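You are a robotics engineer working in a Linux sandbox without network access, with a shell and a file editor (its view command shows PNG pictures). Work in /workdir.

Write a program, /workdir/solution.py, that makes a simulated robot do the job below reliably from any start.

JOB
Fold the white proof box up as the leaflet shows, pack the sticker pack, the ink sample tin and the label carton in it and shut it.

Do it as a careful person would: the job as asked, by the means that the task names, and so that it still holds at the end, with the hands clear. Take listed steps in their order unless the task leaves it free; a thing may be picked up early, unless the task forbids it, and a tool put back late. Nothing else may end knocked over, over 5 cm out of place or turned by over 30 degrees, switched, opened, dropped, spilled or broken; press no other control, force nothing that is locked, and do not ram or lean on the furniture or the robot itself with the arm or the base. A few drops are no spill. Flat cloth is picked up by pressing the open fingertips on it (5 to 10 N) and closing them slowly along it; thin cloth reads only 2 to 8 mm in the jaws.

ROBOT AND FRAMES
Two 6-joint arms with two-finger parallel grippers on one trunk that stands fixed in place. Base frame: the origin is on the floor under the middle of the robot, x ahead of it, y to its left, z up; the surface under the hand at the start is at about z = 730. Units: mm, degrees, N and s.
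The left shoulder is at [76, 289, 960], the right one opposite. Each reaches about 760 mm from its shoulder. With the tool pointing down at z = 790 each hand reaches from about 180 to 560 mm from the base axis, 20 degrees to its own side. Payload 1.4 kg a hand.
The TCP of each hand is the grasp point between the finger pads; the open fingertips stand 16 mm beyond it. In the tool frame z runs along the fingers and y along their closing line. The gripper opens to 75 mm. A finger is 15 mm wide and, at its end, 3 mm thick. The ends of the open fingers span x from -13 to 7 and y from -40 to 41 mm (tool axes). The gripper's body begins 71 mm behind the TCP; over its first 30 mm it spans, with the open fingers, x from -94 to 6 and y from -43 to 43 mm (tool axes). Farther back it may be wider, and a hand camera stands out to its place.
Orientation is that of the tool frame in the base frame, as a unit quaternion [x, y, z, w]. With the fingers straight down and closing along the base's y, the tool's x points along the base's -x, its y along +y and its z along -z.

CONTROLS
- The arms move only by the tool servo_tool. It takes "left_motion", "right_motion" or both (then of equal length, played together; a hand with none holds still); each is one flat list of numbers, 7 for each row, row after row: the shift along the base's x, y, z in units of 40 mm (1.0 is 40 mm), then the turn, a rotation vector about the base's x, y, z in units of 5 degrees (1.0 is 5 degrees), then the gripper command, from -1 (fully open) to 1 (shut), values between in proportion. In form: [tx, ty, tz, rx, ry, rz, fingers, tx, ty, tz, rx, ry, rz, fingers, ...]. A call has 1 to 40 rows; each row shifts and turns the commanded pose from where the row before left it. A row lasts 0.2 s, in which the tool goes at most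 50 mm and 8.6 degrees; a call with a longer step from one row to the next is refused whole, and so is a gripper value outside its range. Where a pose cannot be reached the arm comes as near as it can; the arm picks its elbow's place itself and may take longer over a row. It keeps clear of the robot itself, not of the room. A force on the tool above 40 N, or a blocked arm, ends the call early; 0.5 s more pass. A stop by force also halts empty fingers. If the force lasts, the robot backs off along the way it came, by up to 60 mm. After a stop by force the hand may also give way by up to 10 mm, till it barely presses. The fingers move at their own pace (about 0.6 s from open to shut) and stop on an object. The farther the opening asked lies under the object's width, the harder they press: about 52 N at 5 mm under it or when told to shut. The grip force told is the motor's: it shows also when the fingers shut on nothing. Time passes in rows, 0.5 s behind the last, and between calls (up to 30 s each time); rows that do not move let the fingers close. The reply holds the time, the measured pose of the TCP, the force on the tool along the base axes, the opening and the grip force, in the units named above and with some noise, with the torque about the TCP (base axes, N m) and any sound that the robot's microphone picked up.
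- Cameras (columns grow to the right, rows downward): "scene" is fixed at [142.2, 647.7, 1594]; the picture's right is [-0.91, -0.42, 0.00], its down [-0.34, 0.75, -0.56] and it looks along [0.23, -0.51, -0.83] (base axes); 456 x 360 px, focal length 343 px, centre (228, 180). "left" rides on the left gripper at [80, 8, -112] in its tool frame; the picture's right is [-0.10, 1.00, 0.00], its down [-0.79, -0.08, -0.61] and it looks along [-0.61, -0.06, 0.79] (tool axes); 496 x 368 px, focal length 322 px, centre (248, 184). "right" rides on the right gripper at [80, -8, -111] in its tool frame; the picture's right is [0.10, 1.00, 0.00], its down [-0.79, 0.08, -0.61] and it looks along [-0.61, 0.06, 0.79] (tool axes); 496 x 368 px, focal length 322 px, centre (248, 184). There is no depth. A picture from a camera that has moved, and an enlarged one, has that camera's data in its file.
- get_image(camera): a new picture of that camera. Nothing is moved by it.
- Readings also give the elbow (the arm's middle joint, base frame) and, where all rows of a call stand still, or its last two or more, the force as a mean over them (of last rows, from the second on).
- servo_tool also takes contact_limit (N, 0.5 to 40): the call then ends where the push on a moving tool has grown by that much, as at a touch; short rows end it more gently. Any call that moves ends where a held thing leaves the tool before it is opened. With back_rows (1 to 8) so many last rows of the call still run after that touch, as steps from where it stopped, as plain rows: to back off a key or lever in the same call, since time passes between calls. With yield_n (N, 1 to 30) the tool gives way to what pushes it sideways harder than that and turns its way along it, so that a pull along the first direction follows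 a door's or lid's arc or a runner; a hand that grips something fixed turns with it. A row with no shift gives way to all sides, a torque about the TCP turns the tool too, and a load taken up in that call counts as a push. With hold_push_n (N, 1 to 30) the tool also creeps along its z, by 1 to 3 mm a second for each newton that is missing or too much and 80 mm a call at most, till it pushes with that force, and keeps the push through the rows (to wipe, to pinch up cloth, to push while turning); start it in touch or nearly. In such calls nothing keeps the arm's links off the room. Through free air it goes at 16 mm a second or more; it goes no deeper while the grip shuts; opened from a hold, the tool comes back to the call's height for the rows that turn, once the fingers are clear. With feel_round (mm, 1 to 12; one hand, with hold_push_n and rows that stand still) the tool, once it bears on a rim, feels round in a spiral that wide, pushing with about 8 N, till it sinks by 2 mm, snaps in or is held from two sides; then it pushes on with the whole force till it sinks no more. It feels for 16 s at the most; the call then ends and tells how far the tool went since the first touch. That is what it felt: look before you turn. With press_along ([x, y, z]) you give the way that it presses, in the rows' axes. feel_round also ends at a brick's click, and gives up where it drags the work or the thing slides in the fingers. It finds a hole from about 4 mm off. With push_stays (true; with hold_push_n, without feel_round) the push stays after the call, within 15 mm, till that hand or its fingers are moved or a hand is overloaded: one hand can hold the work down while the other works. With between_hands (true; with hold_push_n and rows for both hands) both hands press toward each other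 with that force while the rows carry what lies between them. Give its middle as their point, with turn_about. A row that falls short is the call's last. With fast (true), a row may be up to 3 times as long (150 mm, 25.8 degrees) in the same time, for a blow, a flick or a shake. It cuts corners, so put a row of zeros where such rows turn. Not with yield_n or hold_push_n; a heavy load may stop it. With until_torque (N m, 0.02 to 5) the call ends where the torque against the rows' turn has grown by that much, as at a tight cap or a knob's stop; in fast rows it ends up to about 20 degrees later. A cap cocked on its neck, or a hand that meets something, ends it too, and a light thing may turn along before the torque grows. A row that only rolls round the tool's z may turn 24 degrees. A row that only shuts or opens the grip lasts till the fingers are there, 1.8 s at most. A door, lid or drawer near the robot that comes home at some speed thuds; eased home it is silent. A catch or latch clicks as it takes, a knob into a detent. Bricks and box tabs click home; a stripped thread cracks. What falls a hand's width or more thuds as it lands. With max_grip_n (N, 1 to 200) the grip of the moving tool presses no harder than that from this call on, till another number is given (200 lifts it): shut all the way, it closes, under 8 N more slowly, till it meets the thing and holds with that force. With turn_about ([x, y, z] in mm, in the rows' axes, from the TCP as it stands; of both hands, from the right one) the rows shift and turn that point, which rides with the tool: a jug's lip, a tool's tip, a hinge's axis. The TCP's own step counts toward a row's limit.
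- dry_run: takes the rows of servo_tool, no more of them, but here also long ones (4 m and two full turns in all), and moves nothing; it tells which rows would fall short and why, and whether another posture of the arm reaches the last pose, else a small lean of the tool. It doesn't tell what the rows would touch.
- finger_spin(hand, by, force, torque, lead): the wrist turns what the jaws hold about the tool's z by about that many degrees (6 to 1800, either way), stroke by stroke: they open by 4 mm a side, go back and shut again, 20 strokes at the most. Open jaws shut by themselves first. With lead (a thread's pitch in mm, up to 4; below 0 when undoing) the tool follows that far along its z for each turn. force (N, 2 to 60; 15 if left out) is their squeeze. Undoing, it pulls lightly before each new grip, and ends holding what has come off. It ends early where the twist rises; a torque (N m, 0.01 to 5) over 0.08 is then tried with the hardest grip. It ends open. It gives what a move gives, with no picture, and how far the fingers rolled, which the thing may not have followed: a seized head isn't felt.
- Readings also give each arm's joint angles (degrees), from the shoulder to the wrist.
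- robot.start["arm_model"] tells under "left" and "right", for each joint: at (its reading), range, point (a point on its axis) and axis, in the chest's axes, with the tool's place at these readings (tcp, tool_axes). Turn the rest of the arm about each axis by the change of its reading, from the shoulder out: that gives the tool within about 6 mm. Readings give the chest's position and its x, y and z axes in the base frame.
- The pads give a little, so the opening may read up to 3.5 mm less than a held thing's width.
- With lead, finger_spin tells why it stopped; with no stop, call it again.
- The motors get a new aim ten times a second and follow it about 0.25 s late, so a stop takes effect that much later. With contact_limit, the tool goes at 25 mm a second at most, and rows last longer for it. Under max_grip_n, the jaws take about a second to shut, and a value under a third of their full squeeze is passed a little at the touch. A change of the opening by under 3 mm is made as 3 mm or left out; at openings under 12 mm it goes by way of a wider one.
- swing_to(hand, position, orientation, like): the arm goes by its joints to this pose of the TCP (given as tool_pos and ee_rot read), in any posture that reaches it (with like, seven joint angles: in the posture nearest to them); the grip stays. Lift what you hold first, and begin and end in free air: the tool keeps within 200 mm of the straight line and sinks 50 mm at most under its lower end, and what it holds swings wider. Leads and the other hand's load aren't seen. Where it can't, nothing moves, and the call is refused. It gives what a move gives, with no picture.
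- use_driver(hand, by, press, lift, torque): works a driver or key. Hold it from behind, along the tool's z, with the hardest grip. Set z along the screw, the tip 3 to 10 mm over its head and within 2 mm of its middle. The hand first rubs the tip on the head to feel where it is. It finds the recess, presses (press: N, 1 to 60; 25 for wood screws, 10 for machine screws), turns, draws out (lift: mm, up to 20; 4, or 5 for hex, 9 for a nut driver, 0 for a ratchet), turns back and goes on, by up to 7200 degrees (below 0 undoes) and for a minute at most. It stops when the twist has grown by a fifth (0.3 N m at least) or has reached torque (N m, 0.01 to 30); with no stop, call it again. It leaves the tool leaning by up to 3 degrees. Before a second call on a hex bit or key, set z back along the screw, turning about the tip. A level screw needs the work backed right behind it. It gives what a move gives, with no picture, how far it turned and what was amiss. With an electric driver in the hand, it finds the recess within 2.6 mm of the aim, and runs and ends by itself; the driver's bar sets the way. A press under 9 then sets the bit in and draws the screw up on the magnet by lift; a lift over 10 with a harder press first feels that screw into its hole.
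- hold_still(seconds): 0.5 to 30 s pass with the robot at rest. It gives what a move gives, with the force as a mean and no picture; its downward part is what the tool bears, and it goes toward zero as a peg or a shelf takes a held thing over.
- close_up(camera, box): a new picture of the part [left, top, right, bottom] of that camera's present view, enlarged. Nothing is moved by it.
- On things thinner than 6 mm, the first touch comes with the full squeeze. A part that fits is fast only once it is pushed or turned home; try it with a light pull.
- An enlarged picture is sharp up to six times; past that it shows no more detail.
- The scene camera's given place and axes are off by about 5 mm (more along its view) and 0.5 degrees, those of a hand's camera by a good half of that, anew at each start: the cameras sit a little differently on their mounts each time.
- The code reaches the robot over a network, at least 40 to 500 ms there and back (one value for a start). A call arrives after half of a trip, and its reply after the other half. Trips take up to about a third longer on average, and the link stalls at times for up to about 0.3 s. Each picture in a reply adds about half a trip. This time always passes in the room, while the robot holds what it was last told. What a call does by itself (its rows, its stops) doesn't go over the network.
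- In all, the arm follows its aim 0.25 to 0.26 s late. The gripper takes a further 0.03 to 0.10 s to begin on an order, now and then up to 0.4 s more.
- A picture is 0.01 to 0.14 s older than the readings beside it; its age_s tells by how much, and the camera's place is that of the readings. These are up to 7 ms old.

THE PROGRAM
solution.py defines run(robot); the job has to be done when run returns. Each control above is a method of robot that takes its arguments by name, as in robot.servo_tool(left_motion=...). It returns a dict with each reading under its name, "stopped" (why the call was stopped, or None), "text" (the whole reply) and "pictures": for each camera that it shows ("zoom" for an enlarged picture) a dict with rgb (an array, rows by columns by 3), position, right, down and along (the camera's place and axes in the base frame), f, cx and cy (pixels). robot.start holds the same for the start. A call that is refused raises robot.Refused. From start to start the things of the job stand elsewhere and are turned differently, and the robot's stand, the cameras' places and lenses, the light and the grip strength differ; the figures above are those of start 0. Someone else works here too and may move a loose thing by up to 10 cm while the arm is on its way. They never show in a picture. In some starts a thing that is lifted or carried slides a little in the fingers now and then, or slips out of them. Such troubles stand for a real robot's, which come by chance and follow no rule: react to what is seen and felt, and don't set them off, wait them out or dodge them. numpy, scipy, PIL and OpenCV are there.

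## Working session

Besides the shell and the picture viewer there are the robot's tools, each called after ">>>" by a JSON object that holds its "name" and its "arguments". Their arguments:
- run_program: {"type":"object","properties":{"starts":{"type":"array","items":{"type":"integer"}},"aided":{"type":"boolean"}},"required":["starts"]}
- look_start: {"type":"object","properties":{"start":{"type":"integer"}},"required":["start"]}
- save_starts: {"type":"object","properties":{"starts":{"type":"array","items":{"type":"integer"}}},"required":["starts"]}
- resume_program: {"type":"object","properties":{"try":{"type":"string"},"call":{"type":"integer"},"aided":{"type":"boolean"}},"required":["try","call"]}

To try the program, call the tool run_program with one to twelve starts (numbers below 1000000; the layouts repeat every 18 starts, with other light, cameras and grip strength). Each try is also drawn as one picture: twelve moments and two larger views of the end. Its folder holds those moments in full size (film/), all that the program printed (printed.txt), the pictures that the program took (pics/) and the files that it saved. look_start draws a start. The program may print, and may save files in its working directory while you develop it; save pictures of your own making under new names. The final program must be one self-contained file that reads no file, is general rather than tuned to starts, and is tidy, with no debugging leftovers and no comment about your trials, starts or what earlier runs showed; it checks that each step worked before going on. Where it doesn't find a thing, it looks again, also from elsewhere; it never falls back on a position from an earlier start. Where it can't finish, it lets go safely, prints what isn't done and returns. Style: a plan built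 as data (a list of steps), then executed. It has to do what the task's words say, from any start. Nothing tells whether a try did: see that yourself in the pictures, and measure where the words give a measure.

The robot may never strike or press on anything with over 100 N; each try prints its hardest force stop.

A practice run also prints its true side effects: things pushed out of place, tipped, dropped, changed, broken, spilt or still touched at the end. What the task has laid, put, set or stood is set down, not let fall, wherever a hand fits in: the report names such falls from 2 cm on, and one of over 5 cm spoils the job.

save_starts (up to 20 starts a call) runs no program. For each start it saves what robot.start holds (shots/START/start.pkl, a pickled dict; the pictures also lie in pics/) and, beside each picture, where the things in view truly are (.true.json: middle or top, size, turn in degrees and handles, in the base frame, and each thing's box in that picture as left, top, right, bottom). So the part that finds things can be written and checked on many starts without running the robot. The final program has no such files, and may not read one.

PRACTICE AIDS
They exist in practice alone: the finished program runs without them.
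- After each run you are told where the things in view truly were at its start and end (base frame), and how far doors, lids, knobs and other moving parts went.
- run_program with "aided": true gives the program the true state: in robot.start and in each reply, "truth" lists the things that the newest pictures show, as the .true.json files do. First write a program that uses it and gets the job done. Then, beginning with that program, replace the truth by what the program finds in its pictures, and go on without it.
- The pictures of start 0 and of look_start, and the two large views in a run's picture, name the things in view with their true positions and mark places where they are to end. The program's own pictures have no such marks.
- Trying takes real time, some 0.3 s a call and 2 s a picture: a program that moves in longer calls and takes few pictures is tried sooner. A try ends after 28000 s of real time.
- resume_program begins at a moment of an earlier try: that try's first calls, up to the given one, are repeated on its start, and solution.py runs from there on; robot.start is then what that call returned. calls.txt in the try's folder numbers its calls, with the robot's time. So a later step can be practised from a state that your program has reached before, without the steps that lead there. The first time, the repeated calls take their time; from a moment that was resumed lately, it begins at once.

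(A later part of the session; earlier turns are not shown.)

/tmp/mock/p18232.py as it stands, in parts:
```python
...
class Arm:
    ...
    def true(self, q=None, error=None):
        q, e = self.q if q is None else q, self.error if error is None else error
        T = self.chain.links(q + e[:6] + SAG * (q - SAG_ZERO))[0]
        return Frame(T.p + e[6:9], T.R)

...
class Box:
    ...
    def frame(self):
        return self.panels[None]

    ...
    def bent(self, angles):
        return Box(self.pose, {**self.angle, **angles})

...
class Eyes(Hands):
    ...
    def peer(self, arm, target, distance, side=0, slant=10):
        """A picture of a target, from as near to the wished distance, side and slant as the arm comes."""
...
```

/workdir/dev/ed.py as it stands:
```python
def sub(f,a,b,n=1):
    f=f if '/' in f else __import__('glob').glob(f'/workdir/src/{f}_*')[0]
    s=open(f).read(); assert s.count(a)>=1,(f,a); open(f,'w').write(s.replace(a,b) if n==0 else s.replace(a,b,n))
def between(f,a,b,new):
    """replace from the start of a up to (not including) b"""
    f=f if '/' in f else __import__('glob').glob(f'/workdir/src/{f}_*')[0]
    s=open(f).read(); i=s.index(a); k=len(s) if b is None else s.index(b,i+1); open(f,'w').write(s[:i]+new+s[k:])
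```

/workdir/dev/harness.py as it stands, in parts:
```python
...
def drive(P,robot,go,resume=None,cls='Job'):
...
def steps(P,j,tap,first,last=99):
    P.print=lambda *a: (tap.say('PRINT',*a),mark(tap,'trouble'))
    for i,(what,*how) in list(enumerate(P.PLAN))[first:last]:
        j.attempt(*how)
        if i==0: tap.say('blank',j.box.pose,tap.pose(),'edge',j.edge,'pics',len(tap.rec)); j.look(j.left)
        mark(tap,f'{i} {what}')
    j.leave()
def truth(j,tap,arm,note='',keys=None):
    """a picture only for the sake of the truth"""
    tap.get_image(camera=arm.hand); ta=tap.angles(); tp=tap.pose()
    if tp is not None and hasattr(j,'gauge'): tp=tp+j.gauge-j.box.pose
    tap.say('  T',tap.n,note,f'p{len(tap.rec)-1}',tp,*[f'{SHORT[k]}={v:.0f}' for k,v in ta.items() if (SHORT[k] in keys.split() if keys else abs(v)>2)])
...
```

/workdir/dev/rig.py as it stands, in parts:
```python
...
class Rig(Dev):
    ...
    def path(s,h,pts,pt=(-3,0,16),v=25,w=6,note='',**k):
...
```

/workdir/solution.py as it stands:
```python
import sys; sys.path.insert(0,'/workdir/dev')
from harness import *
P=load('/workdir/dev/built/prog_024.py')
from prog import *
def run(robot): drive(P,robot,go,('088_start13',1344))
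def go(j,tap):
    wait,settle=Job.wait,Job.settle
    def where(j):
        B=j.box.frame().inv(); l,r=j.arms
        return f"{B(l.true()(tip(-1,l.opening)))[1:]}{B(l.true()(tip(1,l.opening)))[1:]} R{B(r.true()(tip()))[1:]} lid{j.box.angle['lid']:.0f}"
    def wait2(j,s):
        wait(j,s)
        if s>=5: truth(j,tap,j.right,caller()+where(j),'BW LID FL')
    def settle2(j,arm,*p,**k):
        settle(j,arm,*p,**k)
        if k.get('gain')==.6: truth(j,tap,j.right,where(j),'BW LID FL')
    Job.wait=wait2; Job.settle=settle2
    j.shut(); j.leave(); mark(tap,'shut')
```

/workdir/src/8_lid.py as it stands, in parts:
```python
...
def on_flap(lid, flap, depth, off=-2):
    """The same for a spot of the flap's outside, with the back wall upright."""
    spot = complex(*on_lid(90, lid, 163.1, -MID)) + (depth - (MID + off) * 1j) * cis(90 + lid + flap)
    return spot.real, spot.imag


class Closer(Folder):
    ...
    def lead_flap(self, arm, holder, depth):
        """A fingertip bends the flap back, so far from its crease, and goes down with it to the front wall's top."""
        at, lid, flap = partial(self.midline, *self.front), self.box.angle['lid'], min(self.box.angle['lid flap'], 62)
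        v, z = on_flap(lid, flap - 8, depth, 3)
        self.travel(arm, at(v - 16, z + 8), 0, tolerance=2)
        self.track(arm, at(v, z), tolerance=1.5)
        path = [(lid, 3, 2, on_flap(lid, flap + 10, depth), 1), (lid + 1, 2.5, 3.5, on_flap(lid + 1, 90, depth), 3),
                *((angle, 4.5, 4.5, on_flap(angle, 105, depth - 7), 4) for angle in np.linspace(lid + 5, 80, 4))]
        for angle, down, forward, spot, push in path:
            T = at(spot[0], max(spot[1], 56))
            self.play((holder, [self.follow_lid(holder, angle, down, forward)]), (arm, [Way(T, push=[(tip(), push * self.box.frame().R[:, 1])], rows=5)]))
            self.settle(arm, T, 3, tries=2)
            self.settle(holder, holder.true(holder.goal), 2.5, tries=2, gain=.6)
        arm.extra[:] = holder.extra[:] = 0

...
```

>>> {"name": "resume_program", "arguments": {"try": "088_start13", "call": 1344, "aided": true}}

```text
start 13: the program ran to its end; ended at 2512 s after 85 calls; force stops 0; side effects: none; picture: runs/094_start13/film.png
truly, at the start (base frame, mm): white proof box middle [362.0, 59.0, 731.0], turned -11.0 degrees; sticker pack middle [306.0, -268.0, 749.0], turned -82.0 degrees; white proof box inside top [362.0, 61.0, 733.0], turned -11.0 degrees; ink sample tin middle [394.0, -265.0, 753.0], turned -85.0 degrees; label carton middle [483.0, -249.0, 752.0], turned -89.0 degrees; white proof box left side middle [247.0, 81.0, 731.0], turned to 0.0 degrees (shut 90.0, open 0.0); proofs board middle [398.0, -260.0, 737.0], turned -85.0 degrees; white proof box left front ear middle [226.0, -29.0, 731.0], turned to -0.0 degrees (shut 90.0, open 0.0); white proof box front wall middle [340.0, -51.0, 731.0], turned to -0.0 degrees (shut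 90.0, open 0.0); white proof box inner wall middle [330.0, -106.0, 731.0], turned to -0.0 degrees (shut 90.0, open 0.0); white proof box wall top middle [335.0, -79.0, 731.0], turned to -0.0 degrees (shut 90.0, open 0.0); white proof box left back ear middle [269.0, 190.0, 731.0], turned to 0.0 degrees (shut 90.0, open 0.0); white proof box back wall middle [383.0, 169.0, 731.0], turned to -0.0 degrees (shut 90.0, open 0.0); white proof box right side middle [476.0, 37.0, 731.0], turned to 0.0 degrees (shut 90.0, open 0.0); white proof box right front ear middle [455.0, -74.0, 731.0], turned to -0.0 degrees (shut 90.0, open 0.0); white proof box right back ear middle [497.0, 146.0, 731.0], turned to 0.0 degrees (shut 90.0, open 0.0)
truly, at the end (base frame, mm): white proof box inside top [371.0, 119.0, 733.0], turned -1.0 degrees; proofs board middle [398.0, -260.0, 737.0], turned -85.0 degrees; white proof box back wall middle [371.0, 205.0, 757.0], turned to 88.6 degrees (shut 90.0, open 0.0); white proof box lid middle [371.0, 124.0, 779.0], turned to 93.1 degrees (shut 90.0, open 0.0); white proof box left lid wing middle [283.0, 122.0, 759.0], turned to 87.9 degrees (shut 90.0, open 0.0); white proof box left side middle [279.0, 118.0, 757.0], turned to 89.5 degrees (shut 90.0, open 0.0); white proof box wall top middle [370.0, 34.0, 782.0], turned to 77.9 degrees (shut 90.0, open 0.0); white proof box front wall middle [370.0, 31.0, 757.0], turned to 89.6 degrees (shut 90.0, open 0.0); white proof box lid flap middle [370.0, 42.0, 756.0], turned to 86.8 degrees (shut 90.0, open 0.0); white proof box right side middle [462.0, 117.0, 757.0], turned to 89.5 degrees (shut 90.0, open 0.0)
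truly, parts that move: white proof box left side turns from 90 (shut) to 0 (open) degrees: 0 at the start, 0 to 89.5 on the way, 89.5 at the end; white proof box left front ear turns from 90 (shut) to 0 (open) degrees: -0 at the start, -0 to 89.8 on the way, 89.8 at the end; white proof box front wall turns from 90 (shut) to 0 (open) degrees: -0 at the start, -0 to 89.6 on the way, 89.6 at the end; white proof box inner wall turns from 90 (shut) to 0 (open) degrees: -0 at the start, -0 to 101.1 on the way, 101.1 at the end; white proof box wall top turns from 90 (shut) to 0 (open) degrees: -0 at the start, -0 to 77.9 on the way, 77.9 at the end; white proof box left back ear turns from 90 (shut) to 0 (open) degrees: 0 at the start, 0 to 92.9 on the way, 91.2 at the end; white proof box back wall turns from 90 (shut) to 0 (open) degrees: -0 at the start, -0 to 90.5 on the way, 88.6 at the end; white proof box right side turns from 90 (shut) to 0 (open) degrees: 0 at the start, 0 to 89.5 on the way, 89.5 at the end
```

```bash
cd /workdir; grep -v "travel<\|settle<\|choose" runs/094_start13/log.txt | sed 's/  */ /g; s/ dq.*//' | cut -c1-170 | sed -n 10,75p
```

```text
 T 1373 lower_lid<shut[47.7 65.4][84.7 41.1] R[-84.6 46.8] lid19 p2 [-4.1 0.1 0.4] BW=90 LID=66 FL=64
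 1374 tuck_flap<shut l [ 0.1 67.4 53. ] miss [ 0.2 1.2 -0.3] w 44.2 F [2. 2. 2.]
 1375 tuck_flap<shut r [ -1.2 -134.8 59.7] miss [-1.2 0.1 -2.4] w 0.0 F [ 2. 2. -2.]
 1381 track<lead_flap r [ -0.1 -91.2 104.6] miss [-0.1 0.8 -0.1] w 0.0 F [-2. -2. 0.]
 1382 lead_flap<tuck_flap l [-0.3 67.4 53.1] miss [-0.3 0.6 -0.2] w 44.2 F [1. 3. 2.]
 1382 lead_flap<tuck_flap r [ -0.3 -81.4 96.5] miss [-0.4 1.7 3.5] w 0.0 F [-1. -2. 2.]
 T 1385 [49.5 64.6][86.5 40.4] R[-81.3 94.1] lid66 p4 [-4.1 0.6 0.4] BW=90 LID=66 FL=69
 1386 lead_flap<tuck_flap l [-0.3 66.8 52.7] miss [-0.3 0.2 -0.3] w 44.2 F [2. 4. 1.]
 1386 lead_flap<tuck_flap r [ 1. -74.5 87.6] miss [0.9 1. 2.5] w 0.0 F [-0. -3. 2.]
 T 1387 [48.2 64.7][85.3 40.7] R[-74.5 87.6] lid67 p5 [-4.1 0.6 0.4] BW=90 LID=67 FL=88
 1388 lead_flap<tuck_flap l [-1. 66.5 48.6] miss [-1.1 0.7 -3. ] w 44.2 F [-0. 5. 1.]
 1388 lead_flap<tuck_flap r [ -0.6 -72.8 76. ] miss [-0.6 -3.7 -3.3] w 0.0 F [-2. -7. 1.]
 T 1393 [48. 58.9][87. 38.2] R[-70.2 76.3] lid71 p6 [-4.1 0.6 0.4] BW=88 LID=78 FL=96
 1394 lead_flap<tuck_flap l [-0.4 68.1 47.6] miss [-0.5 2.8 -3.1] w 44.2 F [-2. 6. 2.]
 1394 lead_flap<tuck_flap r [ -0.5 -70.7 72.2] miss [-0.6 -0.4 0.7] w 0.0 F [ 0. -6. 2.]
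 T 1397 [47.8 57.5][87.9 39. ] R[-70.7 72.2] lid74 p7 [-4.1 0.6 0.4] BW=87 LID=83 FL=92
 1398 lead_flap<tuck_flap l [-0.5 67.2 47.6] miss [-0.6 2.4 -2.1] w 44.2 F [ 0. 5. -1.]
 1398 lead_flap<tuck_flap r [ -2.6 -72. 63.3] miss [-2.7 -0.9 -0.5] w 0.0 F [-0. -6. 2.]
 T 1401 [46.1 55.9][87.3 39.2] R[-72. 63.3] lid77 p8 [-4.1 0.6 0.4] BW=87 LID=85 FL=92
 1402 lead_flap<tuck_flap l [ 0.1 66.4 47. ] miss [-0.1 2. -1.7] w 44.5 F [ 1. 6. -1.]
 1402 lead_flap<tuck_flap r [ -3.1 -73.2 55. ] miss [-3.2 -1.7 -1. ] w 0.0 F [-1. -6. 2.]
 T 1405 [45.1 54.4][87. 39.5] R[-73.1 54.3] lid80 p9 [-3.1 0.6 0.4] BW=87 LID=87 FL=91
 1406 tuck_flap<shut l [-0.3 66. 44.2] miss [-0.5 2.8 -2.4] w 44.2 F [-2. 1. 4.]
 1406 tuck_flap<shut r [ -3.9 -126.5 71. ] miss [-4. -1.6 -1. ] w 0.0 F [ 3. 1. -3.]
 1410 press_lid<shut r [ -1. -56.9 46.3] miss [-1.1 -1.9 -6.7] w 0.0 F [-3. -3. 2.]
 T 1412 press_lid<shut[43.4 47.8][86.5 37.9] R[-57.6 45.6] lid90 p10 [-3.1 -1.8 -0.6] BW=90 LID=92 FL=89
 1413 let_go<press_lid r [ -1.6 -55.8 46.5] miss [-1. 1.8 0.9] w 0.0 F [-4. -3. 0.]
 1414 let_go<press_lid r [ -4.1 -70.9 130.5] miss [-3.3 0.6 -3.9] w 0.0 F [-0. 0. -1.]
 1415 let_go<leave l [-0.5 65.2 42.9] miss [ 0.5 0.3 -0. ] w 64.0 F [1. 1. 2.]
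 1416 let_go<leave l [ -2.1 87.9 131.1] miss [-1.2 2.7 0.5] w 64.0 F [-2. 0. -1.]
 T 1420 shut<go[331.6 152. ][395.6 151.9] R[-447.8 185.1] lid90 p11 [-4.1 -1.8 -0.6] BW=89 LID=93 FL=87
 press_lid[90,-10] p12-13 t2506 [364.5 122.1 -0.6] e[4.3 6.8 0.5] s0.67 WT=89(78) IW=90(101) BW=96(89) LID=86(93) FL=69(87) LBE=86(91) RBE=85(91)
== 1429 t2512 shut
end 1429 t2512
```

```bash
cd /workdir; python3 - <<'E'
import sys; sys.path.insert(0,'dev')
from ed import *
sub('8',"""                *((angle, 4.5, 4.5, on_flap(angle, 105, depth - 7), 4) for angle in np.linspace(lid + 5, 80, 4))]""","""                (lid + 2, 3, 4, on_flap(lid + 2, 103, depth - 3), 4), *((a, 4.5, 4.5, on_flap(a, 106, depth - 7), 5) for a in np.linspace(lid + 6, 80, 3))]""")
E
cat > dev/x_all.py <<'E'
def run(robot): drive(P,robot,go)
def go(j,tap):
    settle=Job.settle
    def where(j):
        B=j.box.frame().inv(); l,r=j.arms
        return f"{B(l.true()(tip(-1,l.opening)))[1:]}{B(l.true()(tip(1,l.opening)))[1:]} R{B(r.true()(tip()))[1:]} lid{j.box.angle['lid']:.0f}"
    def settle2(j,arm,*p,**k):
        settle(j,arm,*p,**k)
        if k.get('gain')==.6: truth(j,tap,j.right,where(j),'BW LID FL')
    Job.settle=settle2
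    steps(P,j,tap,0)
E
python3 build.py dev/x_all.py; cat build.py; nproc; free -g; df -h /workdir | tail -1; cat dev/offline.py | head -40; (timeout 280 python3 dev/offline.py 13 | tail -5)
```

```text
"""build.py            -> solution.py, self-contained
   build.py FILE       -> development stub that runs FILE's go(j, tap) on a snapshot of the sources"""
import glob,sys,os
code='\n\n'.join(open(f).read() for f in sorted(glob.glob('/workdir/src/[0-9]*.py')))
if len(sys.argv)==1:
    open('/workdir/solution.py','w').write(code)
else:
    os.makedirs('/workdir/dev/built',exist_ok=True)
    path='/workdir/dev/built/prog_%03d.py'%len(glob.glob('/workdir/dev/built/prog_*.py')); open(path,'w').write(code)
    open('/workdir/solution.py','w').write(f"import sys; sys.path.insert(0,'/workdir/dev')\nfrom harness import *\nP=load('{path}')\nfrom prog import *\n"+open(sys.argv[1]).read())
2
               total        used        free      shared  buff/cache   available
Mem:               3           0           3           0           0           3
Swap:              0           0           0
/dev/vda        252G  5.1G   77G   7% /
"""offline rehearsal from a surveyed state: perfect arms, modelled folds"""
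import sys,os; sys.path.insert(0,'/workdir/dev')
import glob,pickle,runpy,numpy as np,time
os.makedirs('/tmp/mock',exist_ok=True); os.chdir('/tmp/mock')
import harness
code='\n\n'.join(open(f).read() for f in sorted(glob.glob('/workdir/src/[0-9]*.py'))); path=f'/tmp/mock/p{os.getpid()}.py'; open(path,'w').write(code)
P=harness.load(path)
def rehearse(s,go):
    f=sorted(glob.glob(f'/workdir/dev/states/{s}.pkl'))[0]
    d,truth=pickle.load(open(f,'rb')); j=P.Job.__new__(P.Job); vars(j).update(dict(failed=[],shunned=[],chosen=None),**d); j.list_things()
    class M:
        class Refused(Exception): pass
        def servo_tool(s,**k):
            out=dict(stopped=None,text='heard: click',time=0)
            for a in j.arms:
                h=a.hand
                for r in np.reshape(k.get(h+'_motion',[]),(-1,7)): assert np.linalg.norm(r[:3])*40<=50 and np.linalg.norm(r[3:6])*5<=8.6 and abs(r[6])<=1,r
                q=a.goal; T=a.chain.links(q)[0]
                out.update({h+'_tool_pos':T.p,h+'_ee_rot':P.Rot.from_matrix(T.R).as_quat(),h+'_joint angles':np.insert(q,2,0),h+'_contact_force':[0,0,0],h+'_gripper_width':max(a.width,j.held),h+'_wrist_torque':[0,0,0],h+'_gripper_force':0})
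            return out
        def swing_to(s,**k): return s.servo_tool()
        def dry_run(s,**k): return dict(text='',stopped=None)
        def hold_still(s,seconds): return s.servo_tool()
    j.robot=M(); j.held=0; j.shoot=lambda arm:None; out=[]; st=dict(op='',o=None)
    def choose(reach):
        name=reach.poses.__qualname__.split('.')[1]; reach=reach._replace(options=list(reach.options))
        try: o=P.Hands.choose(j,reach)
        except P.Trouble: out.append(f'WHY {name} '+harness.why(P,j,reach)); raise
        if name!='peer':
            st.update(op=name,o=o); e=next(j.rated(reach._replace(options=[o]),False))[1]
            if name not in('slide','carry'): out.append(name[:9]+(f'{o[-1]:.0f}' if name in('ratchet','roll') else str(o[:4]).replace(' ','') if name in('transfer','lift_lid','swing_lid') or (name=='hold' and o[1]>-100) else '')+(f'!{e:.0f}' if e<3 else ''))
        return o
    j.choose=choose
    def look(arm,*loose,at=(0,0,0),farther=0):
        [j.peer(arm,j.box.frame()(at),v[0]+farther,*v[1:]) for v in P.VIEWS[:1+bool(loose)]]; op,o=st['op'],st['o']; A={}
        if op in('slide','carry'): out.append(op[0]+'>%s%.0f,%.0f,%.0f'%(arm.hand[0],*j.box.pose))
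        elif op=='ratchet':
            n=loose[0]; L=P.HINGES[n][3]; f=L*P.cis(j.box.angle[n])+8; t=np.angle(f,True)+o[-1]; A={n:.59*(t+np.degrees(np.arcsin(8*P.sin(t)/L)))}
        elif op=='roll': A={loose[0]:.59*o[-1]}
        elif op=='lay': A={loose[0]:87}
  File "/tmp/mock/p18479.py", line 560, in __init__
    cameras, size = [picture.camera for picture in pictures], 3 + len(HINGES)
                     ^^^^^^^^^^^^^^
AttributeError: 'NoneType' object has no attribute 'camera'
 23s
```

```bash
cd /workdir; sed -n 40,80p dev/offline.py | cut -c1-260
```

```text
        elif op=='lay': A={loose[0]:87}
        elif op=='roll_ear': A={loose[0]:83}
        elif op in('press_top','roll_front'): A={k:90 for k in('front wall','wall top','inner wall','left side','right side','left front ear','right front ear')}
        j.box=j.box.bent(A); st['op']=''
    j.look=look; j.glance=lambda arm:None
    def spot(name,picture,most=0): j.held=P.ITEMS[name].width; j.list_things(); return True
    j.spot_item=spot
    t=time.time()
    try: go(j)
    except Exception as e:
        import traceback; out.append(repr(e)+str([f.line[:90] for f in traceback.extract_tb(e.__traceback__)[2:] if f.name not in ("do","move","play","rows","<dictcomp>")][-2:]) if isinstance(e,P.Trouble) else traceback.format_exc()[-700:])
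    print(s,'edge%.0f'%j.edge,*out,'%.0fs'%(time.time()-t),flush=True)
if __name__=='__main__':
    def go(j):
        for what,*how in P.PLAN[1:]: j.attempt(*how)
    for s in sys.argv[1:]: rehearse(int(s),go)
```

```bash
cd /workdir; python3 - <<'E'
import sys; sys.path.insert(0,'dev')
from ed import *
sub('/workdir/dev/offline.py',"    j.look=look; j.glance=lambda arm:None\n","""    j.look=look; j.glance=lambda arm:None
    def sight_lid(arm,angle): j.peer(arm,j.box.frame()((0,-50,70)),400,15,-20); j.box=j.box.bent({'lid':angle})
    j.sight_lid=sight_lid
""")
E
(timeout 500 python3 dev/offline.py 13 14 9 | cut -c1-900 &  timeout 500 python3 dev/offline.py 16 11 15 | cut -c1-900; wait)
```

```text
13 edge190 s>l340,100,-11 ratchet52 ratchet52 roll140 lay c>l380,140,-15 ratchet46 ratchet40 ratchet40 roll134 lay hold roll_ear hold roll_ear hold roll_ear!2 hold!3 roll_ear ratchet46 c>l400,140,0 hold(0,45,180,40) roll_fron press_top ratchet46 ratchet40 roll131 lay ratchet52 ratchet52 roll152!1 ratchet52 ratchet52 roll104 hold_floo lift_lid(-1,0) hold_floo swing_lid(40,)!3 transfer(0,-30,0,0) transfer(0,-30,8,0)!3 transfer(0,-30,0,0) hold_fron lower_lid press_lid 25s
14 edge308 s>l380,260,-13 ratchet52 ratchet52 roll148 c>l420,260,-22 ratchet40 ratchet40 ratchet40 roll131 lay hold roll_ear hold roll_ear hold roll_ear hold roll_ear ratchet46 c>l420,240,-8 hold(0,45,180,40) roll_fron press_top c>l520,200,30 ratchet40 ratchet40 ratchet40 roll131 lay c>l520,200,38 ratchet52 ratchet52 roll152 ratchet52 ratchet52 roll104 c>l420,100,8 hold_floo lift_lid(-1,0) hold_floo swing_lid(40,) transfer(180,-20,0,0) transfer(0,-30,0,0)!2 draw_near transfer(0,-20,0,0) hold_fron lower_lid press_lid 33s
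9 edge304 s>l380,280,-15 ratchet52 ratchet52 roll148!2 c>l400,280,-22 ratchet46 ratchet46 roll137!2 lay hold roll_ear hold roll_ear hold roll_ear hold roll_ear ratchet46 c>l420,240,0 hold(0,45,180,40) roll_fron press_top c>l520,140,30 ratchet46 ratchet46 roll134 lay c>l520,140,38 ratchet52 ratchet52 roll152 ratchet52 ratchet52 roll104 c>l440,100,8 hold_floo lift_lid(-1,0) hold_floo swing_lid(40,) transfer(0,-30,0,0) transfer(90,-30,8,0) transfer(0,-20,0,0) hold_fron lower_lid press_lid 29s
16 edge301 s>l380,260,-12 ratchet52 ratchet52 roll148 c>l400,260,-22 ratchet46 ratchet46 roll140!2 lay hold roll_ear hold roll_ear hold roll_ear!2 hold roll_ear ratchet46 c>l420,240,-8 hold(0,45,180,40) roll_fron press_top c>l500,160,22 ratchet40 ratchet40 ratchet40 roll128 lay c>l500,160,30 ratchet52 ratchet52 roll152 ratchet52 ratchet52 roll104 c>l420,100,8 hold_floo lift_lid(-1,0) hold_floo swing_lid(40,) transfer(0,-20,0,0) transfer(0,-30,0,0)!2 transfer(0,-40,0,0) hold_fron lower_lid press_lid 31s
Once more, since the left hand does not reach
11 edge187 ratchet52 ratchet52 roll143 c>l380,40,15 ratchet52!3 ratchet52 roll137!1 lay c>l400,120,-15 hold roll_ear hold roll_ear hold!3 roll_ear hold WHY roll_ear [ 1.  0. 88.] ik,room,trunk,other [ 7.6 60.  34.9 -2.3] [1 1 3 2] c>l360,120,-15 hold roll_ear ratchet46!3 c>l400,120,0 hold(0,45,180,40) roll_fron press_top ratchet46 ratchet46 roll137 lay ratchet52 ratchet52 roll152!1 ratchet52 ratchet52 roll104 hold_floo lift_lid(-1,0) hold_floo swing_lid(35,) transfer(0,-30,0,0) transfer(0,-30,8,0) transfer(0,-20,0,0) hold_fron lower_lid press_lid 27s
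15 edge148 ratchet46 ratchet46 roll134 lay!3 c>l380,140,-15 ratchet46 ratchet40 ratchet40 roll134 lay c>l400,220,-15 hold roll_ear hold roll_ear hold roll_ear hold roll_ear!1 ratchet46 c>l420,240,-8 hold(0,45,180,40) roll_fron press_top c>l400,240,0 ratchet40 ratchet40 ratchet40 roll128 lay c>l380,240,8 ratchet52 ratchet52 roll140 lay c>l380,200,8 ratchet52 ratchet52 roll104 c>l380,120,0 hold_floo lift_lid(-1,0) hold_floo swing_lid(40,) transfer(180,-10,8,0) transfer(60,-30,0,0)!2 transfer(180,-20,0,0) hold_fron lower_lid press_lid 36s
```

>>> {"name": "run_program", "arguments": {"starts": [0,1,2,3,4,5,7,8,9,12,14,16], "aided": true}}

```text
start 0: the program ran to its end; ended at 1498 s after 714 calls; force stops 1, the hardest at 42 N; side effects: none; picture: runs/095_start0/film.png
truly, at the start (base frame, mm): white proof box middle [344.0, 166.0, 731.0], turned 32.0 degrees; sticker pack middle [461.0, -77.0, 749.0], turned -172.0 degrees; white proof box inside top [343.0, 167.0, 733.0], turned 32.0 degrees; ink sample tin middle [464.0, -165.0, 753.0], turned -175.0 degrees; label carton middle [480.0, -254.0, 752.0], turned -179.0 degrees; white proof box left front ear middle [305.0, 9.0, 731.0], turned to -0.0 degrees (shut 90.0, open 0.0); white proof box left side middle [245.0, 104.0, 731.0], turned to 0.0 degrees (shut 90.0, open 0.0); white proof box front wall middle [403.0, 71.0, 731.0], turned to -0.0 degrees (shut 90.0, open 0.0); proofs board middle [469.0, -170.0, 737.0], turned -175.0 degrees; white proof box wall top middle [418.0, 47.0, 731.0], turned to -0.0 degrees (shut 90.0, open 0.0); white proof box inner wall middle [433.0, 23.0, 731.0], turned to -0.0 degrees (shut 90.0, open 0.0); white proof box left back ear middle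 [186.0, 198.0, 731.0], turned to 0.0 degrees (shut 90.0, open 0.0); white proof box back wall middle [285.0, 260.0, 731.0], turned to -0.0 degrees (shut 90.0, open 0.0); white proof box right front ear middle [502.0, 132.0, 731.0], turned to -0.0 degrees (shut 90.0, open 0.0); white proof box right side middle [443.0, 228.0, 731.0], turned to -0.0 degrees (shut 90.0, open 0.0); white proof box right back ear middle [384.0, 322.0, 731.0], turned to 0.0 degrees (shut 90.0, open 0.0)
truly, at the end (base frame, mm): white proof box middle [374.0, 80.0, 732.0], turned 22.0 degrees; sticker pack middle [461.0, -77.0, 749.0], turned -172.0 degrees; white proof box inside top [373.0, 81.0, 733.0], turned 22.0 degrees; ink sample tin middle [464.0, -165.0, 753.0], turned -175.0 degrees; label carton middle [480.0, -254.0, 752.0], turned -179.0 degrees; white proof box left back ear middle [277.0, 135.0, 761.0], turned to 81.3 degrees (shut 90.0, open 0.0); white proof box left side middle [285.0, 44.0, 756.0], turned to 79.7 degrees (shut 90.0, open 0.0); white proof box left front ear middle [344.0, -32.0, 761.0], turned to 70.5 degrees (shut 90.0, open 0.0); white proof box inner wall middle [416.0, -25.0, 782.0], turned to 73.1 degrees (shut 90.0, open 0.0); white proof box back wall middle [332.0, 183.0, 732.0], turned to -0.0 degrees (shut 90.0, open 0.0); white proof box right back ear middle [408.0, 188.0, 764.0], turned to 82.2 degrees (shut 90.0, open 0.0); proofs board middle [469.0, -170.0, 737.0], turned -175.0 degrees; white proof box wall top middle [422.0, -41.0, 762.0], turned to 30.9 degrees (shut 90.0, open 0.0); white proof box front wall middle [414.0, -20.0, 745.0], turned to 33.0 degrees (shut 90.0, open 0.0); white proof box left lid wing middle [192.0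, 245.0, 732.0], turned to 0.2 degrees (shut 90.0, open 0.0); white proof box right side middle [466.0, 117.0, 755.0], turned to 72.4 degrees (shut 90.0, open 0.0)
truly, parts that move: white proof box left front ear turns from 90 (shut) to 0 (open) degrees: -0 at the start, -4 to 142.8 on the way, 70.5 at the end; white proof box left side turns from 90 (shut) to 0 (open) degrees: 0 at the start, 0 to 137.3 on the way, 79.7 at the end; white proof box front wall turns from 90 (shut) to 0 (open) degrees: -0 at the start, -1 to 90.7 on the way, 33 at the end; white proof box wall top turns from 90 (shut) to 0 (open) degrees: -0 at the start, -0.3 to 58.8 on the way, 30.9 at the end; white proof box inner wall turns from 90 (shut) to 0 (open) degrees: -0 at the start, -0 to 129.2 on the way, 73.1 at the end; white proof box left back ear turns from 90 (shut) to 0 (open) degrees: 0 at the start, -4.1 to 142.4 on the way, 81.3 at the end; white proof box back wall turns from 90 (shut) to 0 (open) degrees: -0 at the start, -0.7 to 1.9 on the way, -0 at the end; white proof box right front ear turns from 90 (shut) to 0 (open) degrees: -0 at the start, -27.8 to 142 on the way, 74.8 at the end

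start 1: the program ran to its end; ended at 1497 s after 786 calls; force stops 0; side effects: none; picture: runs/095_start1/film.png
truly, at the start (base frame, mm): white proof box middle [367.0, 178.0, 731.0], turned -17.0 degrees; sticker pack middle [481.0, -272.0, 749.0], turned 86.0 degrees; white proof box inside top [368.0, 180.0, 733.0], turned -17.0 degrees; ink sample tin middle [394.0, -257.0, 753.0], turned 83.0 degrees; label carton middle [304.0, -255.0, 752.0], turned 79.0 degrees; white proof box front wall middle [335.0, 71.0, 731.0], turned to -0.0 degrees (shut 90.0, open 0.0); white proof box wall top middle [327.0, 44.0, 731.0], turned to -0.0 degrees (shut 90.0, open 0.0); proofs board middle [389.0, -261.0, 737.0], turned 83.0 degrees; white proof box inner wall middle [319.0, 17.0, 731.0], turned to -0.0 degrees (shut 90.0, open 0.0); white proof box left front ear middle [223.0, 104.0, 731.0], turned to -0.0 degrees (shut 90.0, open 0.0); white proof box left side middle [255.0, 211.0, 731.0], turned to 0.0 degrees (shut 90.0, open 0.0); white proof box right front ear middle [446.0, 37.0, 731.0], turned to -0.0 degrees (shut 90.0, open 0.0); white proof box right side middle [479.0, 145.0, 731.0], turned to 0.0 degrees (shut 90.0, open 0.0); white proof box back wall middle [399.0, 285.0, 731.0], turned to -0.0 degrees (shut 90.0, open 0.0); white proof box left back ear middle [287.0, 318.0, 731.0], turned to 0.0 degrees (shut 90.0, open 0.0); white proof box right back ear middle [511.0, 251.0, 731.0], turned to 0.0 degrees (shut 90.0, open 0.0)
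truly, at the end (base frame, mm): white proof box middle [448.0, 28.0, 732.0], turned 3.0 degrees; sticker pack middle [481.0, -272.0, 749.0], turned 86.0 degrees; ink sample tin middle [394.0, -257.0, 753.0], turned 83.0 degrees; label carton middle [304.0, -255.0, 752.0], turned 79.0 degrees; proofs board middle [389.0, -261.0, 737.0], turned 83.0 degrees; white proof box back wall middle [442.0, 140.0, 732.0], turned to -0.0 degrees (shut 90.0, open 0.0); white proof box lid middle [435.0, 246.0, 731.0], turned to 0.0 degrees (shut 90.0, open 0.0); white proof box right back ear middle [511.0, 120.0, 760.0], turned to 80.1 degrees (shut 90.0, open 0.0); white proof box left lid wing middle [329.0, 243.0, 732.0], turned to 0.7 degrees (shut 90.0, open 0.0); white proof box left side middle [354.0, 22.0, 756.0], turned to 82.3 degrees (shut 90.0, open 0.0); white proof box right lid wing middle [541.0, 256.0, 732.0], turned to 0.1 degrees (shut 90.0, open 0.0); white proof box lid flap middle [429.0, 348.0, 732.0], turned to 0.4 degrees (shut 90.0, open 0.0); white proof box right side middle [543.0, 34.0, 756.0], turned to 82.0 degrees (shut 90.0, open 0.0); white proof box inner wall middle [454.0, -68.0, 787.0], turned to 79.4 degrees (shut 90.0, open 0.0); white proof box left front ear middle [388.0, -61.0, 760.0], turned to 84.9 degrees (shut 90.0, open 0.0); white proof box wall top middle [456.0, -90.0, 774.0], turned to 26.3 degrees (shut 90.0, open 0.0)
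truly, parts that move: white proof box front wall turns from 90 (shut) to 0 (open) degrees: -0 at the start, -2.4 to 91 on the way, 51.7 at the end; white proof box wall top turns from 90 (shut) to 0 (open) degrees: -0 at the start, -0.2 to 54.7 on the way, 26.3 at the end; white proof box inner wall turns from 90 (shut) to 0 (open) degrees: -0 at the start, -0 to 135.9 on the way, 79.4 at the end; white proof box left front ear turns from 90 (shut) to 0 (open) degrees: -0 at the start, -4.6 to 142.3 on the way, 84.9 at the end; white proof box left side turns from 90 (shut) to 0 (open) degrees: 0 at the start, 0 to 137.8 on the way, 82.3 at the end; white proof box right front ear turns from 90 (shut) to 0 (open) degrees: -0 at the start, -0.3 to 142.5 on the way, 85 at the end; white proof box right side turns from 90 (shut) to 0 (open) degrees: 0 at the start, 0 to 134.4 on the way, 82 at the end; white proof box back wall turns from 90 (shut) to 0 (open) degrees: -0 at the start, -0.4 to 1.8 on the way, -0 at the end

start 2: the program ran to its end; ended at 2134 s after 1234 calls; force stops 0; side effects: none; picture: runs/095_start2/film.png
truly, at the start (base frame, mm): white proof box middle [322.0, 91.0, 731.0], turned -19.0 degrees; sticker pack middle [495.0, -217.0, 749.0], turned 105.0 degrees; white proof box inside top [323.0, 93.0, 733.0], turned -19.0 degrees; ink sample tin middle [408.0, -229.0, 753.0], turned 102.0 degrees; label carton middle [322.0, -256.0, 752.0], turned 98.0 degrees; white proof box back wall middle [360.0, 197.0, 731.0], turned to -0.0 degrees (shut 90.0, open 0.0); white proof box right side middle [432.0, 52.0, 731.0], turned to 0.0 degrees (shut 90.0, open 0.0); white proof box front wall middle [285.0, -14.0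, 731.0], turned to -0.0 degrees (shut 90.0, open 0.0); white proof box left side middle [212.0, 130.0, 731.0], turned to 0.0 degrees (shut 90.0, open 0.0); white proof box wall top middle [276.0, -41.0, 731.0], turned to -0.0 degrees (shut 90.0, open 0.0); white proof box right back ear middle [469.0, 157.0, 731.0], turned to 0.0 degrees (shut 90.0, open 0.0); white proof box left back ear middle [250.0, 235.0, 731.0], turned to 0.0 degrees (shut 90.0, open 0.0); white proof box right front ear middle [395.0, -54.0, 731.0], turned to -0.0 degrees (shut 90.0, open 0.0); proofs board middle [404.0, -235.0, 737.0], turned 102.0 degrees; white proof box left front ear middle [175.0, 24.0, 731.0], turned to -0.0 degrees (shut 90.0, open 0.0); white proof box inner wall middle [266.0, -67.0, 731.0], turned to -0.0 degrees (shut 90.0, open 0.0)
truly, at the end (base frame, mm): white proof box middle [373.0, 267.0, 732.0], turned 5.0 degrees; sticker pack middle [495.0, -217.0, 749.0], turned 105.0 degrees; white proof box inside top [372.0, 269.0, 733.0], turned 5.0 degrees; ink sample tin middle [408.0, -229.0, 753.0], turned 102.0 degrees; label carton middle [322.0, -256.0, 752.0], turned 98.0 degrees; white proof box left back ear middle [292.0, 348.0, 764.0], turned to 80.7 degrees (shut 90.0, open 0.0); white proof box right back ear middle [430.0, 359.0, 759.0], turned to 83.9 degrees (shut 90.0, open 0.0); white proof box left side middle [274.0, 258.0, 755.0], turned to 72.1 degrees (shut 90.0, open 0.0); white proof box back wall middle [362.0, 378.0, 732.0], turned to -0.1 degrees (shut 90.0, open 0.0); white proof box right side middle [465.0, 276.0, 757.0], turned to 85.8 degrees (shut 90.0, open 0.0); white proof box left front ear middle [308.0, 165.0, 763.0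], turned to 64.1 degrees (shut 90.0, open 0.0); white proof box right front ear middle [445.0, 187.0, 759.0], turned to 84.2 degrees (shut 90.0, open 0.0); white proof box lid middle [352.0, 484.0, 731.0], turned to 0.1 degrees (shut 90.0, open 0.0); white proof box front wall middle [383.0, 156.0, 737.0], turned to 12.4 degrees (shut 90.0, open 0.0); white proof box inner wall middle [386.0, 130.0, 769.0], turned to 76.7 degrees (shut 90.0, open 0.0); white proof box left lid wing middle [245.0, 478.0, 732.0], turned to 1.1 degrees (shut 90.0, open 0.0)
truly, parts that move: white proof box back wall turns from 90 (shut) to 0 (open) degrees: -0 at the start, -1.1 to 4.8 on the way, -0.1 at the end; white proof box right side turns from 90 (shut) to 0 (open) degrees: 0 at the start, 0 to 143.3 on the way, 85.8 at the end; white proof box front wall turns from 90 (shut) to 0 (open) degrees: -0 at the start, -1.6 to 90.5 on the way, 12.4 at the end; white proof box left side turns from 90 (shut) to 0 (open) degrees: 0 at the start, 0 to 134.9 on the way, 72.1 at the end; white proof box wall top turns from 90 (shut) to 0 (open) degrees: -0 at the start, -0.1 to 32.1 on the way, 10.9 at the end; white proof box right back ear turns from 90 (shut) to 0 (open) degrees: 0 at the start, -15.9 to 143 on the way, 83.9 at the end; white proof box left back ear turns from 90 (shut) to 0 (open) degrees: 0 at the start, -1.5 to 142.1 on the way, 80.7 at the end; white proof box right front ear turns from 90 (shut) to 0 (open) degrees: -0 at the start, -15.2 to 141.4 on the way, 84.2 at the end

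start 3: the program ran to its end; ended at 1173 s after 486 calls; force stops 1, the hardest at 40 N; side effects: proof box on the floor; picture: runs/095_start3/film.png
truly, at the start (base frame, mm): white proof box middle [504.0, 132.0, 731.0], turned -34.0 degrees; sticker pack middle [485.0, -334.0, 749.0], turned -37.0 degrees; white proof box inside top [505.0, 133.0, 733.0], turned -34.0 degrees; ink sample tin middle [546.0, -270.0, 753.0], turned -40.0 degrees; label carton middle [597.0, -196.0, 752.0], turned -44.0 degrees; white proof box left front ear middle [345.0, 103.0, 731.0], turned to -0.0 degrees (shut 90.0, open 0.0); white proof box wall top middle [426.0, 15.0, 731.0], turned to -0.0 degrees (shut 90.0, open 0.0); white proof box front wall middle [442.0, 38.0, 731.0], turned to -0.0 degrees (shut 90.0, open 0.0); white proof box inner wall middle [411.0, -8.0, 731.0], turned to 0.0 degrees (shut 90.0, open 0.0); white proof box left side middle [407.0, 196.0, 731.0], turned to 0.0 degrees (shut 90.0, open 0.0); white proof box left back ear middle [469.0, 289.0, 731.0], turned to 0.0 degrees (shut 90.0, open 0.0); white proof box right front ear middle [539.0, -27.0, 731.0], turned to -0.0 degrees (shut 90.0, open 0.0); proofs board middle [545.0, -263.0, 737.0], turned -40.0 degrees; white proof box back wall middle [566.0, 225.0, 731.0], turned to -0.0 degrees (shut 90.0, open 0.0); white proof box right side middle [601.0, 67.0, 731.0], turned to 0.0 degrees (shut 90.0, open 0.0); white proof box right back ear middle [663.0, 160.0, 731.0], turned to 0.0 degrees (shut 90.0, open 0.0)
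truly, at the end (base frame, mm): white proof box middle [299.0, 161.0, 29.0], turned 8.0 degrees; sticker pack middle [485.0, -334.0, 749.0], turned -37.0 degrees; ink sample tin middle [546.0, -270.0, 753.0], turned -40.0 degrees; label carton middle [597.0, -196.0, 752.0], turned -44.0 degrees; proofs board middle [545.0, -263.0, 737.0], turned -40.0 degrees
truly, parts that move: white proof box left front ear turns from 90 (shut) to 0 (open) degrees: -0 at the start, -9.8 to 141.7 on the way, 79.7 at the end; white proof box wall top turns from 90 (shut) to 0 (open) degrees: -0 at the start, -0.2 to 0.3 on the way, 0.3 at the end; white proof box front wall turns from 90 (shut) to 0 (open) degrees: -0 at the start, -0.2 to 1.1 on the way, 1.1 at the end; white proof box inner wall turns from 90 (shut) to 0 (open) degrees: 0 at the start, 0 to 0.5 on the way, 0.3 at the end; white proof box left side turns from 90 (shut) to 0 (open) degrees: 0 at the start, 0 to 139.3 on the way, 83.2 at the end; white proof box left back ear turns from 90 (shut) to 0 (open) degrees: 0 at the start, -9.7 to 142.5 on the way, 82.4 at the end; white proof box right front ear turns from 90 (shut) to 0 (open) degrees: -0 at the start, -27.8 to -0 on the way, -13.4 at the end; white proof box back wall turns from 90 (shut) to 0 (open) degrees: -0 at the start, -1 to -0 on the way, -0.1 at the end

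start 4: the program ran to its end; ended at 1071 s after 532 calls; force stops 0; side effects: proof box right side is still touched; proof box right back ear is still touched; picture: runs/095_start4/film.png
truly, at the start (base frame, mm): white proof box middle [451.0, 147.0, 731.0], turned -10.0 degrees; sticker pack middle [724.0, -247.0, 749.0], turned 71.0 degrees; white proof box inside top [451.0, 149.0, 733.0], turned -10.0 degrees; ink sample tin middle [645.0, -210.0, 753.0], turned 68.0 degrees; label carton middle [558.0, -185.0, 752.0], turned 64.0 degrees; white proof box left front ear middle [317.0, 56.0, 731.0], turned to -0.0 degrees (shut 90.0, open 0.0); white proof box left side middle [336.0, 167.0, 731.0], turned to 0.0 degrees (shut 90.0, open 0.0); white proof box front wall middle [432.0, 37.0, 731.0], turned to -0.0 degrees (shut 90.0, open 0.0); white proof box wall top middle [427.0, 9.0, 731.0], turned to -0.0 degrees (shut 90.0, open 0.0); white proof box inner wall middle [422.0, -19.0, 731.0], turned to -0.0 degrees (shut 90.0, open 0.0); white proof box left back ear middle [355.0, 277.0, 731.0], turned to 0.0 degrees (shut 90.0, open 0.0); white proof box back wall middle [470.0, 257.0, 731.0], turned to -0.0 degrees (shut 90.0, open 0.0); white proof box right front ear middle [546.0, 16.0, 731.0], turned to -0.0 degrees (shut 90.0, open 0.0); white proof box right side middle [566.0, 127.0, 731.0], turned to 0.0 degrees (shut 90.0, open 0.0); white proof box left lid wing middle [384.0, 384.0, 731.0], turned to 0.0 degrees (shut 90.0, open 0.0); white proof box lid middle [489.0, 362.0, 731.0], turned to 0.0 degrees (shut 90.0, open 0.0)
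truly, at the end (base frame, mm): white proof box middle [196.0, 134.0, 103.0], turned -138.0 degrees; sticker pack middle [724.0, -247.0, 749.0], turned 71.0 degrees; label carton middle [558.0, -185.0, 752.0], turned 64.0 degrees; proofs board middle [638.0, -213.0, 737.0], turned 68.0 degrees
truly, parts that move: white proof box left front ear turns from 90 (shut) to 0 (open) degrees: -0 at the start, -8.6 to 142 on the way, 81.8 at the end; white proof box left side turns from 90 (shut) to 0 (open) degrees: 0 at the start, 0 to 138.7 on the way, 82.3 at the end; white proof box front wall turns from 90 (shut) to 0 (open) degrees: -0 at the start, -1.4 to 0.3 on the way, 0.1 at the end; white proof box wall top turns from 90 (shut) to 0 (open) degrees: -0 at the start, -0.1 to 0.6 on the way, -0.1 at the end; white proof box inner wall turns from 90 (shut) to 0 (open) degrees: -0 at the start, -0.1 to 0.7 on the way, -0.1 at the end; white proof box left back ear turns from 90 (shut) to 0 (open) degrees: 0 at the start, -8.5 to 142.4 on the way, 80.3 at the end; white proof box back wall turns from 90 (shut) to 0 (open) degrees: -0 at the start, -1.2 to 0.3 on the way, 0.1 at the end; white proof box right front ear turns from 90 (shut) to 0 (open) degrees: -0 at the start, -14.6 to 0.3 on the way, 0.3 at the end

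start 5: the program ran to its end; ended at 1382 s after 791 calls; force stops 0; side effects: none; picture: runs/095_start5/film.png
truly, at the start (base frame, mm): white proof box middle [410.0, 108.0, 731.0], turned -23.0 degrees; sticker pack middle [542.0, -231.0, 749.0], turned 101.0 degrees; white proof box inside top [411.0, 110.0, 733.0], turned -23.0 degrees; ink sample tin middle [454.0, -239.0, 753.0], turned 98.0 degrees; label carton middle [366.0, -262.0, 752.0], turned 94.0 degrees; white proof box left front ear middle [259.0, 51.0, 731.0], turned to -0.0 degrees (shut 90.0, open 0.0); white proof box front wall middle [366.0, 6.0, 731.0], turned to -0.0 degrees (shut 90.0, open 0.0); white proof box wall top middle [355.0, -21.0, 731.0], turned to -0.0 degrees (shut 90.0, open 0.0); white proof box inner wall middle [344.0, -46.0, 731.0], turned to -0.0 degrees (shut 90.0, open 0.0); white proof box left side middle [303.0, 154.0, 731.0], turned to 0.0 degrees (shut 90.0, open 0.0); proofs board middle [450.0, -245.0, 737.0], turned 98.0 degrees; white proof box right front ear middle [473.0, -41.0, 731.0], turned to -0.0 degrees (shut 90.0, open 0.0); white proof box left back ear middle [347.0, 256.0, 731.0], turned to 0.0 degrees (shut 90.0, open 0.0); white proof box right side middle [517.0, 62.0, 731.0], turned to 0.0 degrees (shut 90.0, open 0.0); white proof box back wall middle [454.0, 211.0, 731.0], turned to -0.0 degrees (shut 90.0, open 0.0); white proof box right back ear middle [561.0, 164.0, 731.0], turned to 0.0 degrees (shut 90.0, open 0.0)
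truly, at the end (base frame, mm): white proof box middle [431.0, 198.0, 732.0], turned 9.0 degrees; sticker pack middle [542.0, -231.0, 749.0], turned 101.0 degrees; white proof box inside top [431.0, 200.0, 733.0], turned 9.0 degrees; ink sample tin middle [454.0, -239.0, 753.0], turned 98.0 degrees; label carton middle [366.0, -262.0, 752.0], turned 94.0 degrees; white proof box inner wall middle [452.0, 69.0, 769.0], turned to 82.6 degrees (shut 90.0, open 0.0); white proof box left front ear middle [373.0, 87.0, 761.0], turned to 52.3 degrees (shut 90.0, open 0.0); white proof box left side middle [335.0, 183.0, 756.0], turned to 76.8 degrees (shut 90.0, open 0.0); white proof box right front ear middle [507.0, 124.0, 757.0], turned to 84.9 degrees (shut 90.0, open 0.0); white proof box right side middle [522.0, 213.0, 757.0], turned to 88.4 degrees (shut 90.0, open 0.0); white proof box front wall middle [449.0, 89.0, 737.0], turned to 12.7 degrees (shut 90.0, open 0.0); white proof box left back ear middle [348.0, 274.0, 762.0], turned to 79.6 degrees (shut 90.0, open 0.0); white proof box right back ear middle [481.0, 295.0, 757.0], turned to 81.7 degrees (shut 90.0, open 0.0); proofs board middle [450.0, -245.0, 737.0], turned 98.0 degrees; white proof box back wall middle [413.0, 309.0, 732.0], turned to -0.1 degrees (shut 90.0, open 0.0); box leaflet middle [709.0, 117.0, 863.0], turned -99.0 degrees
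truly, parts that move: white proof box left front ear turns from 90 (shut) to 0 (open) degrees: -0 at the start, -13.4 to 142.1 on the way, 52.3 at the end; white proof box front wall turns from 90 (shut) to 0 (open) degrees: -0 at the start, -0.8 to 90.6 on the way, 12.7 at the end; white proof box wall top turns from 90 (shut) to 0 (open) degrees: -0 at the start, -0.3 to 43.7 on the way, 19 at the end; white proof box inner wall turns from 90 (shut) to 0 (open) degrees: -0 at the start, -0 to 149.1 on the way, 82.6 at the end; white proof box left side turns from 90 (shut) to 0 (open) degrees: 0 at the start, 0 to 141 on the way, 76.8 at the end; white proof box right front ear turns from 90 (shut) to 0 (open) degrees: -0 at the start, -27.5 to 142.4 on the way, 84.9 at the end; white proof box left back ear turns from 90 (shut) to 0 (open) degrees: 0 at the start, -13.4 to 142.4 on the way, 79.6 at the end; white proof box right side turns from 90 (shut) to 0 (open) degrees: 0 at the start, 0 to 147.5 on the way, 88.4 at the end

start 7: the program ran to its end; ended at 2130 s after 1032 calls; force stops 1, the hardest at 40 N; side effects: none; picture: runs/095_start7/film.png
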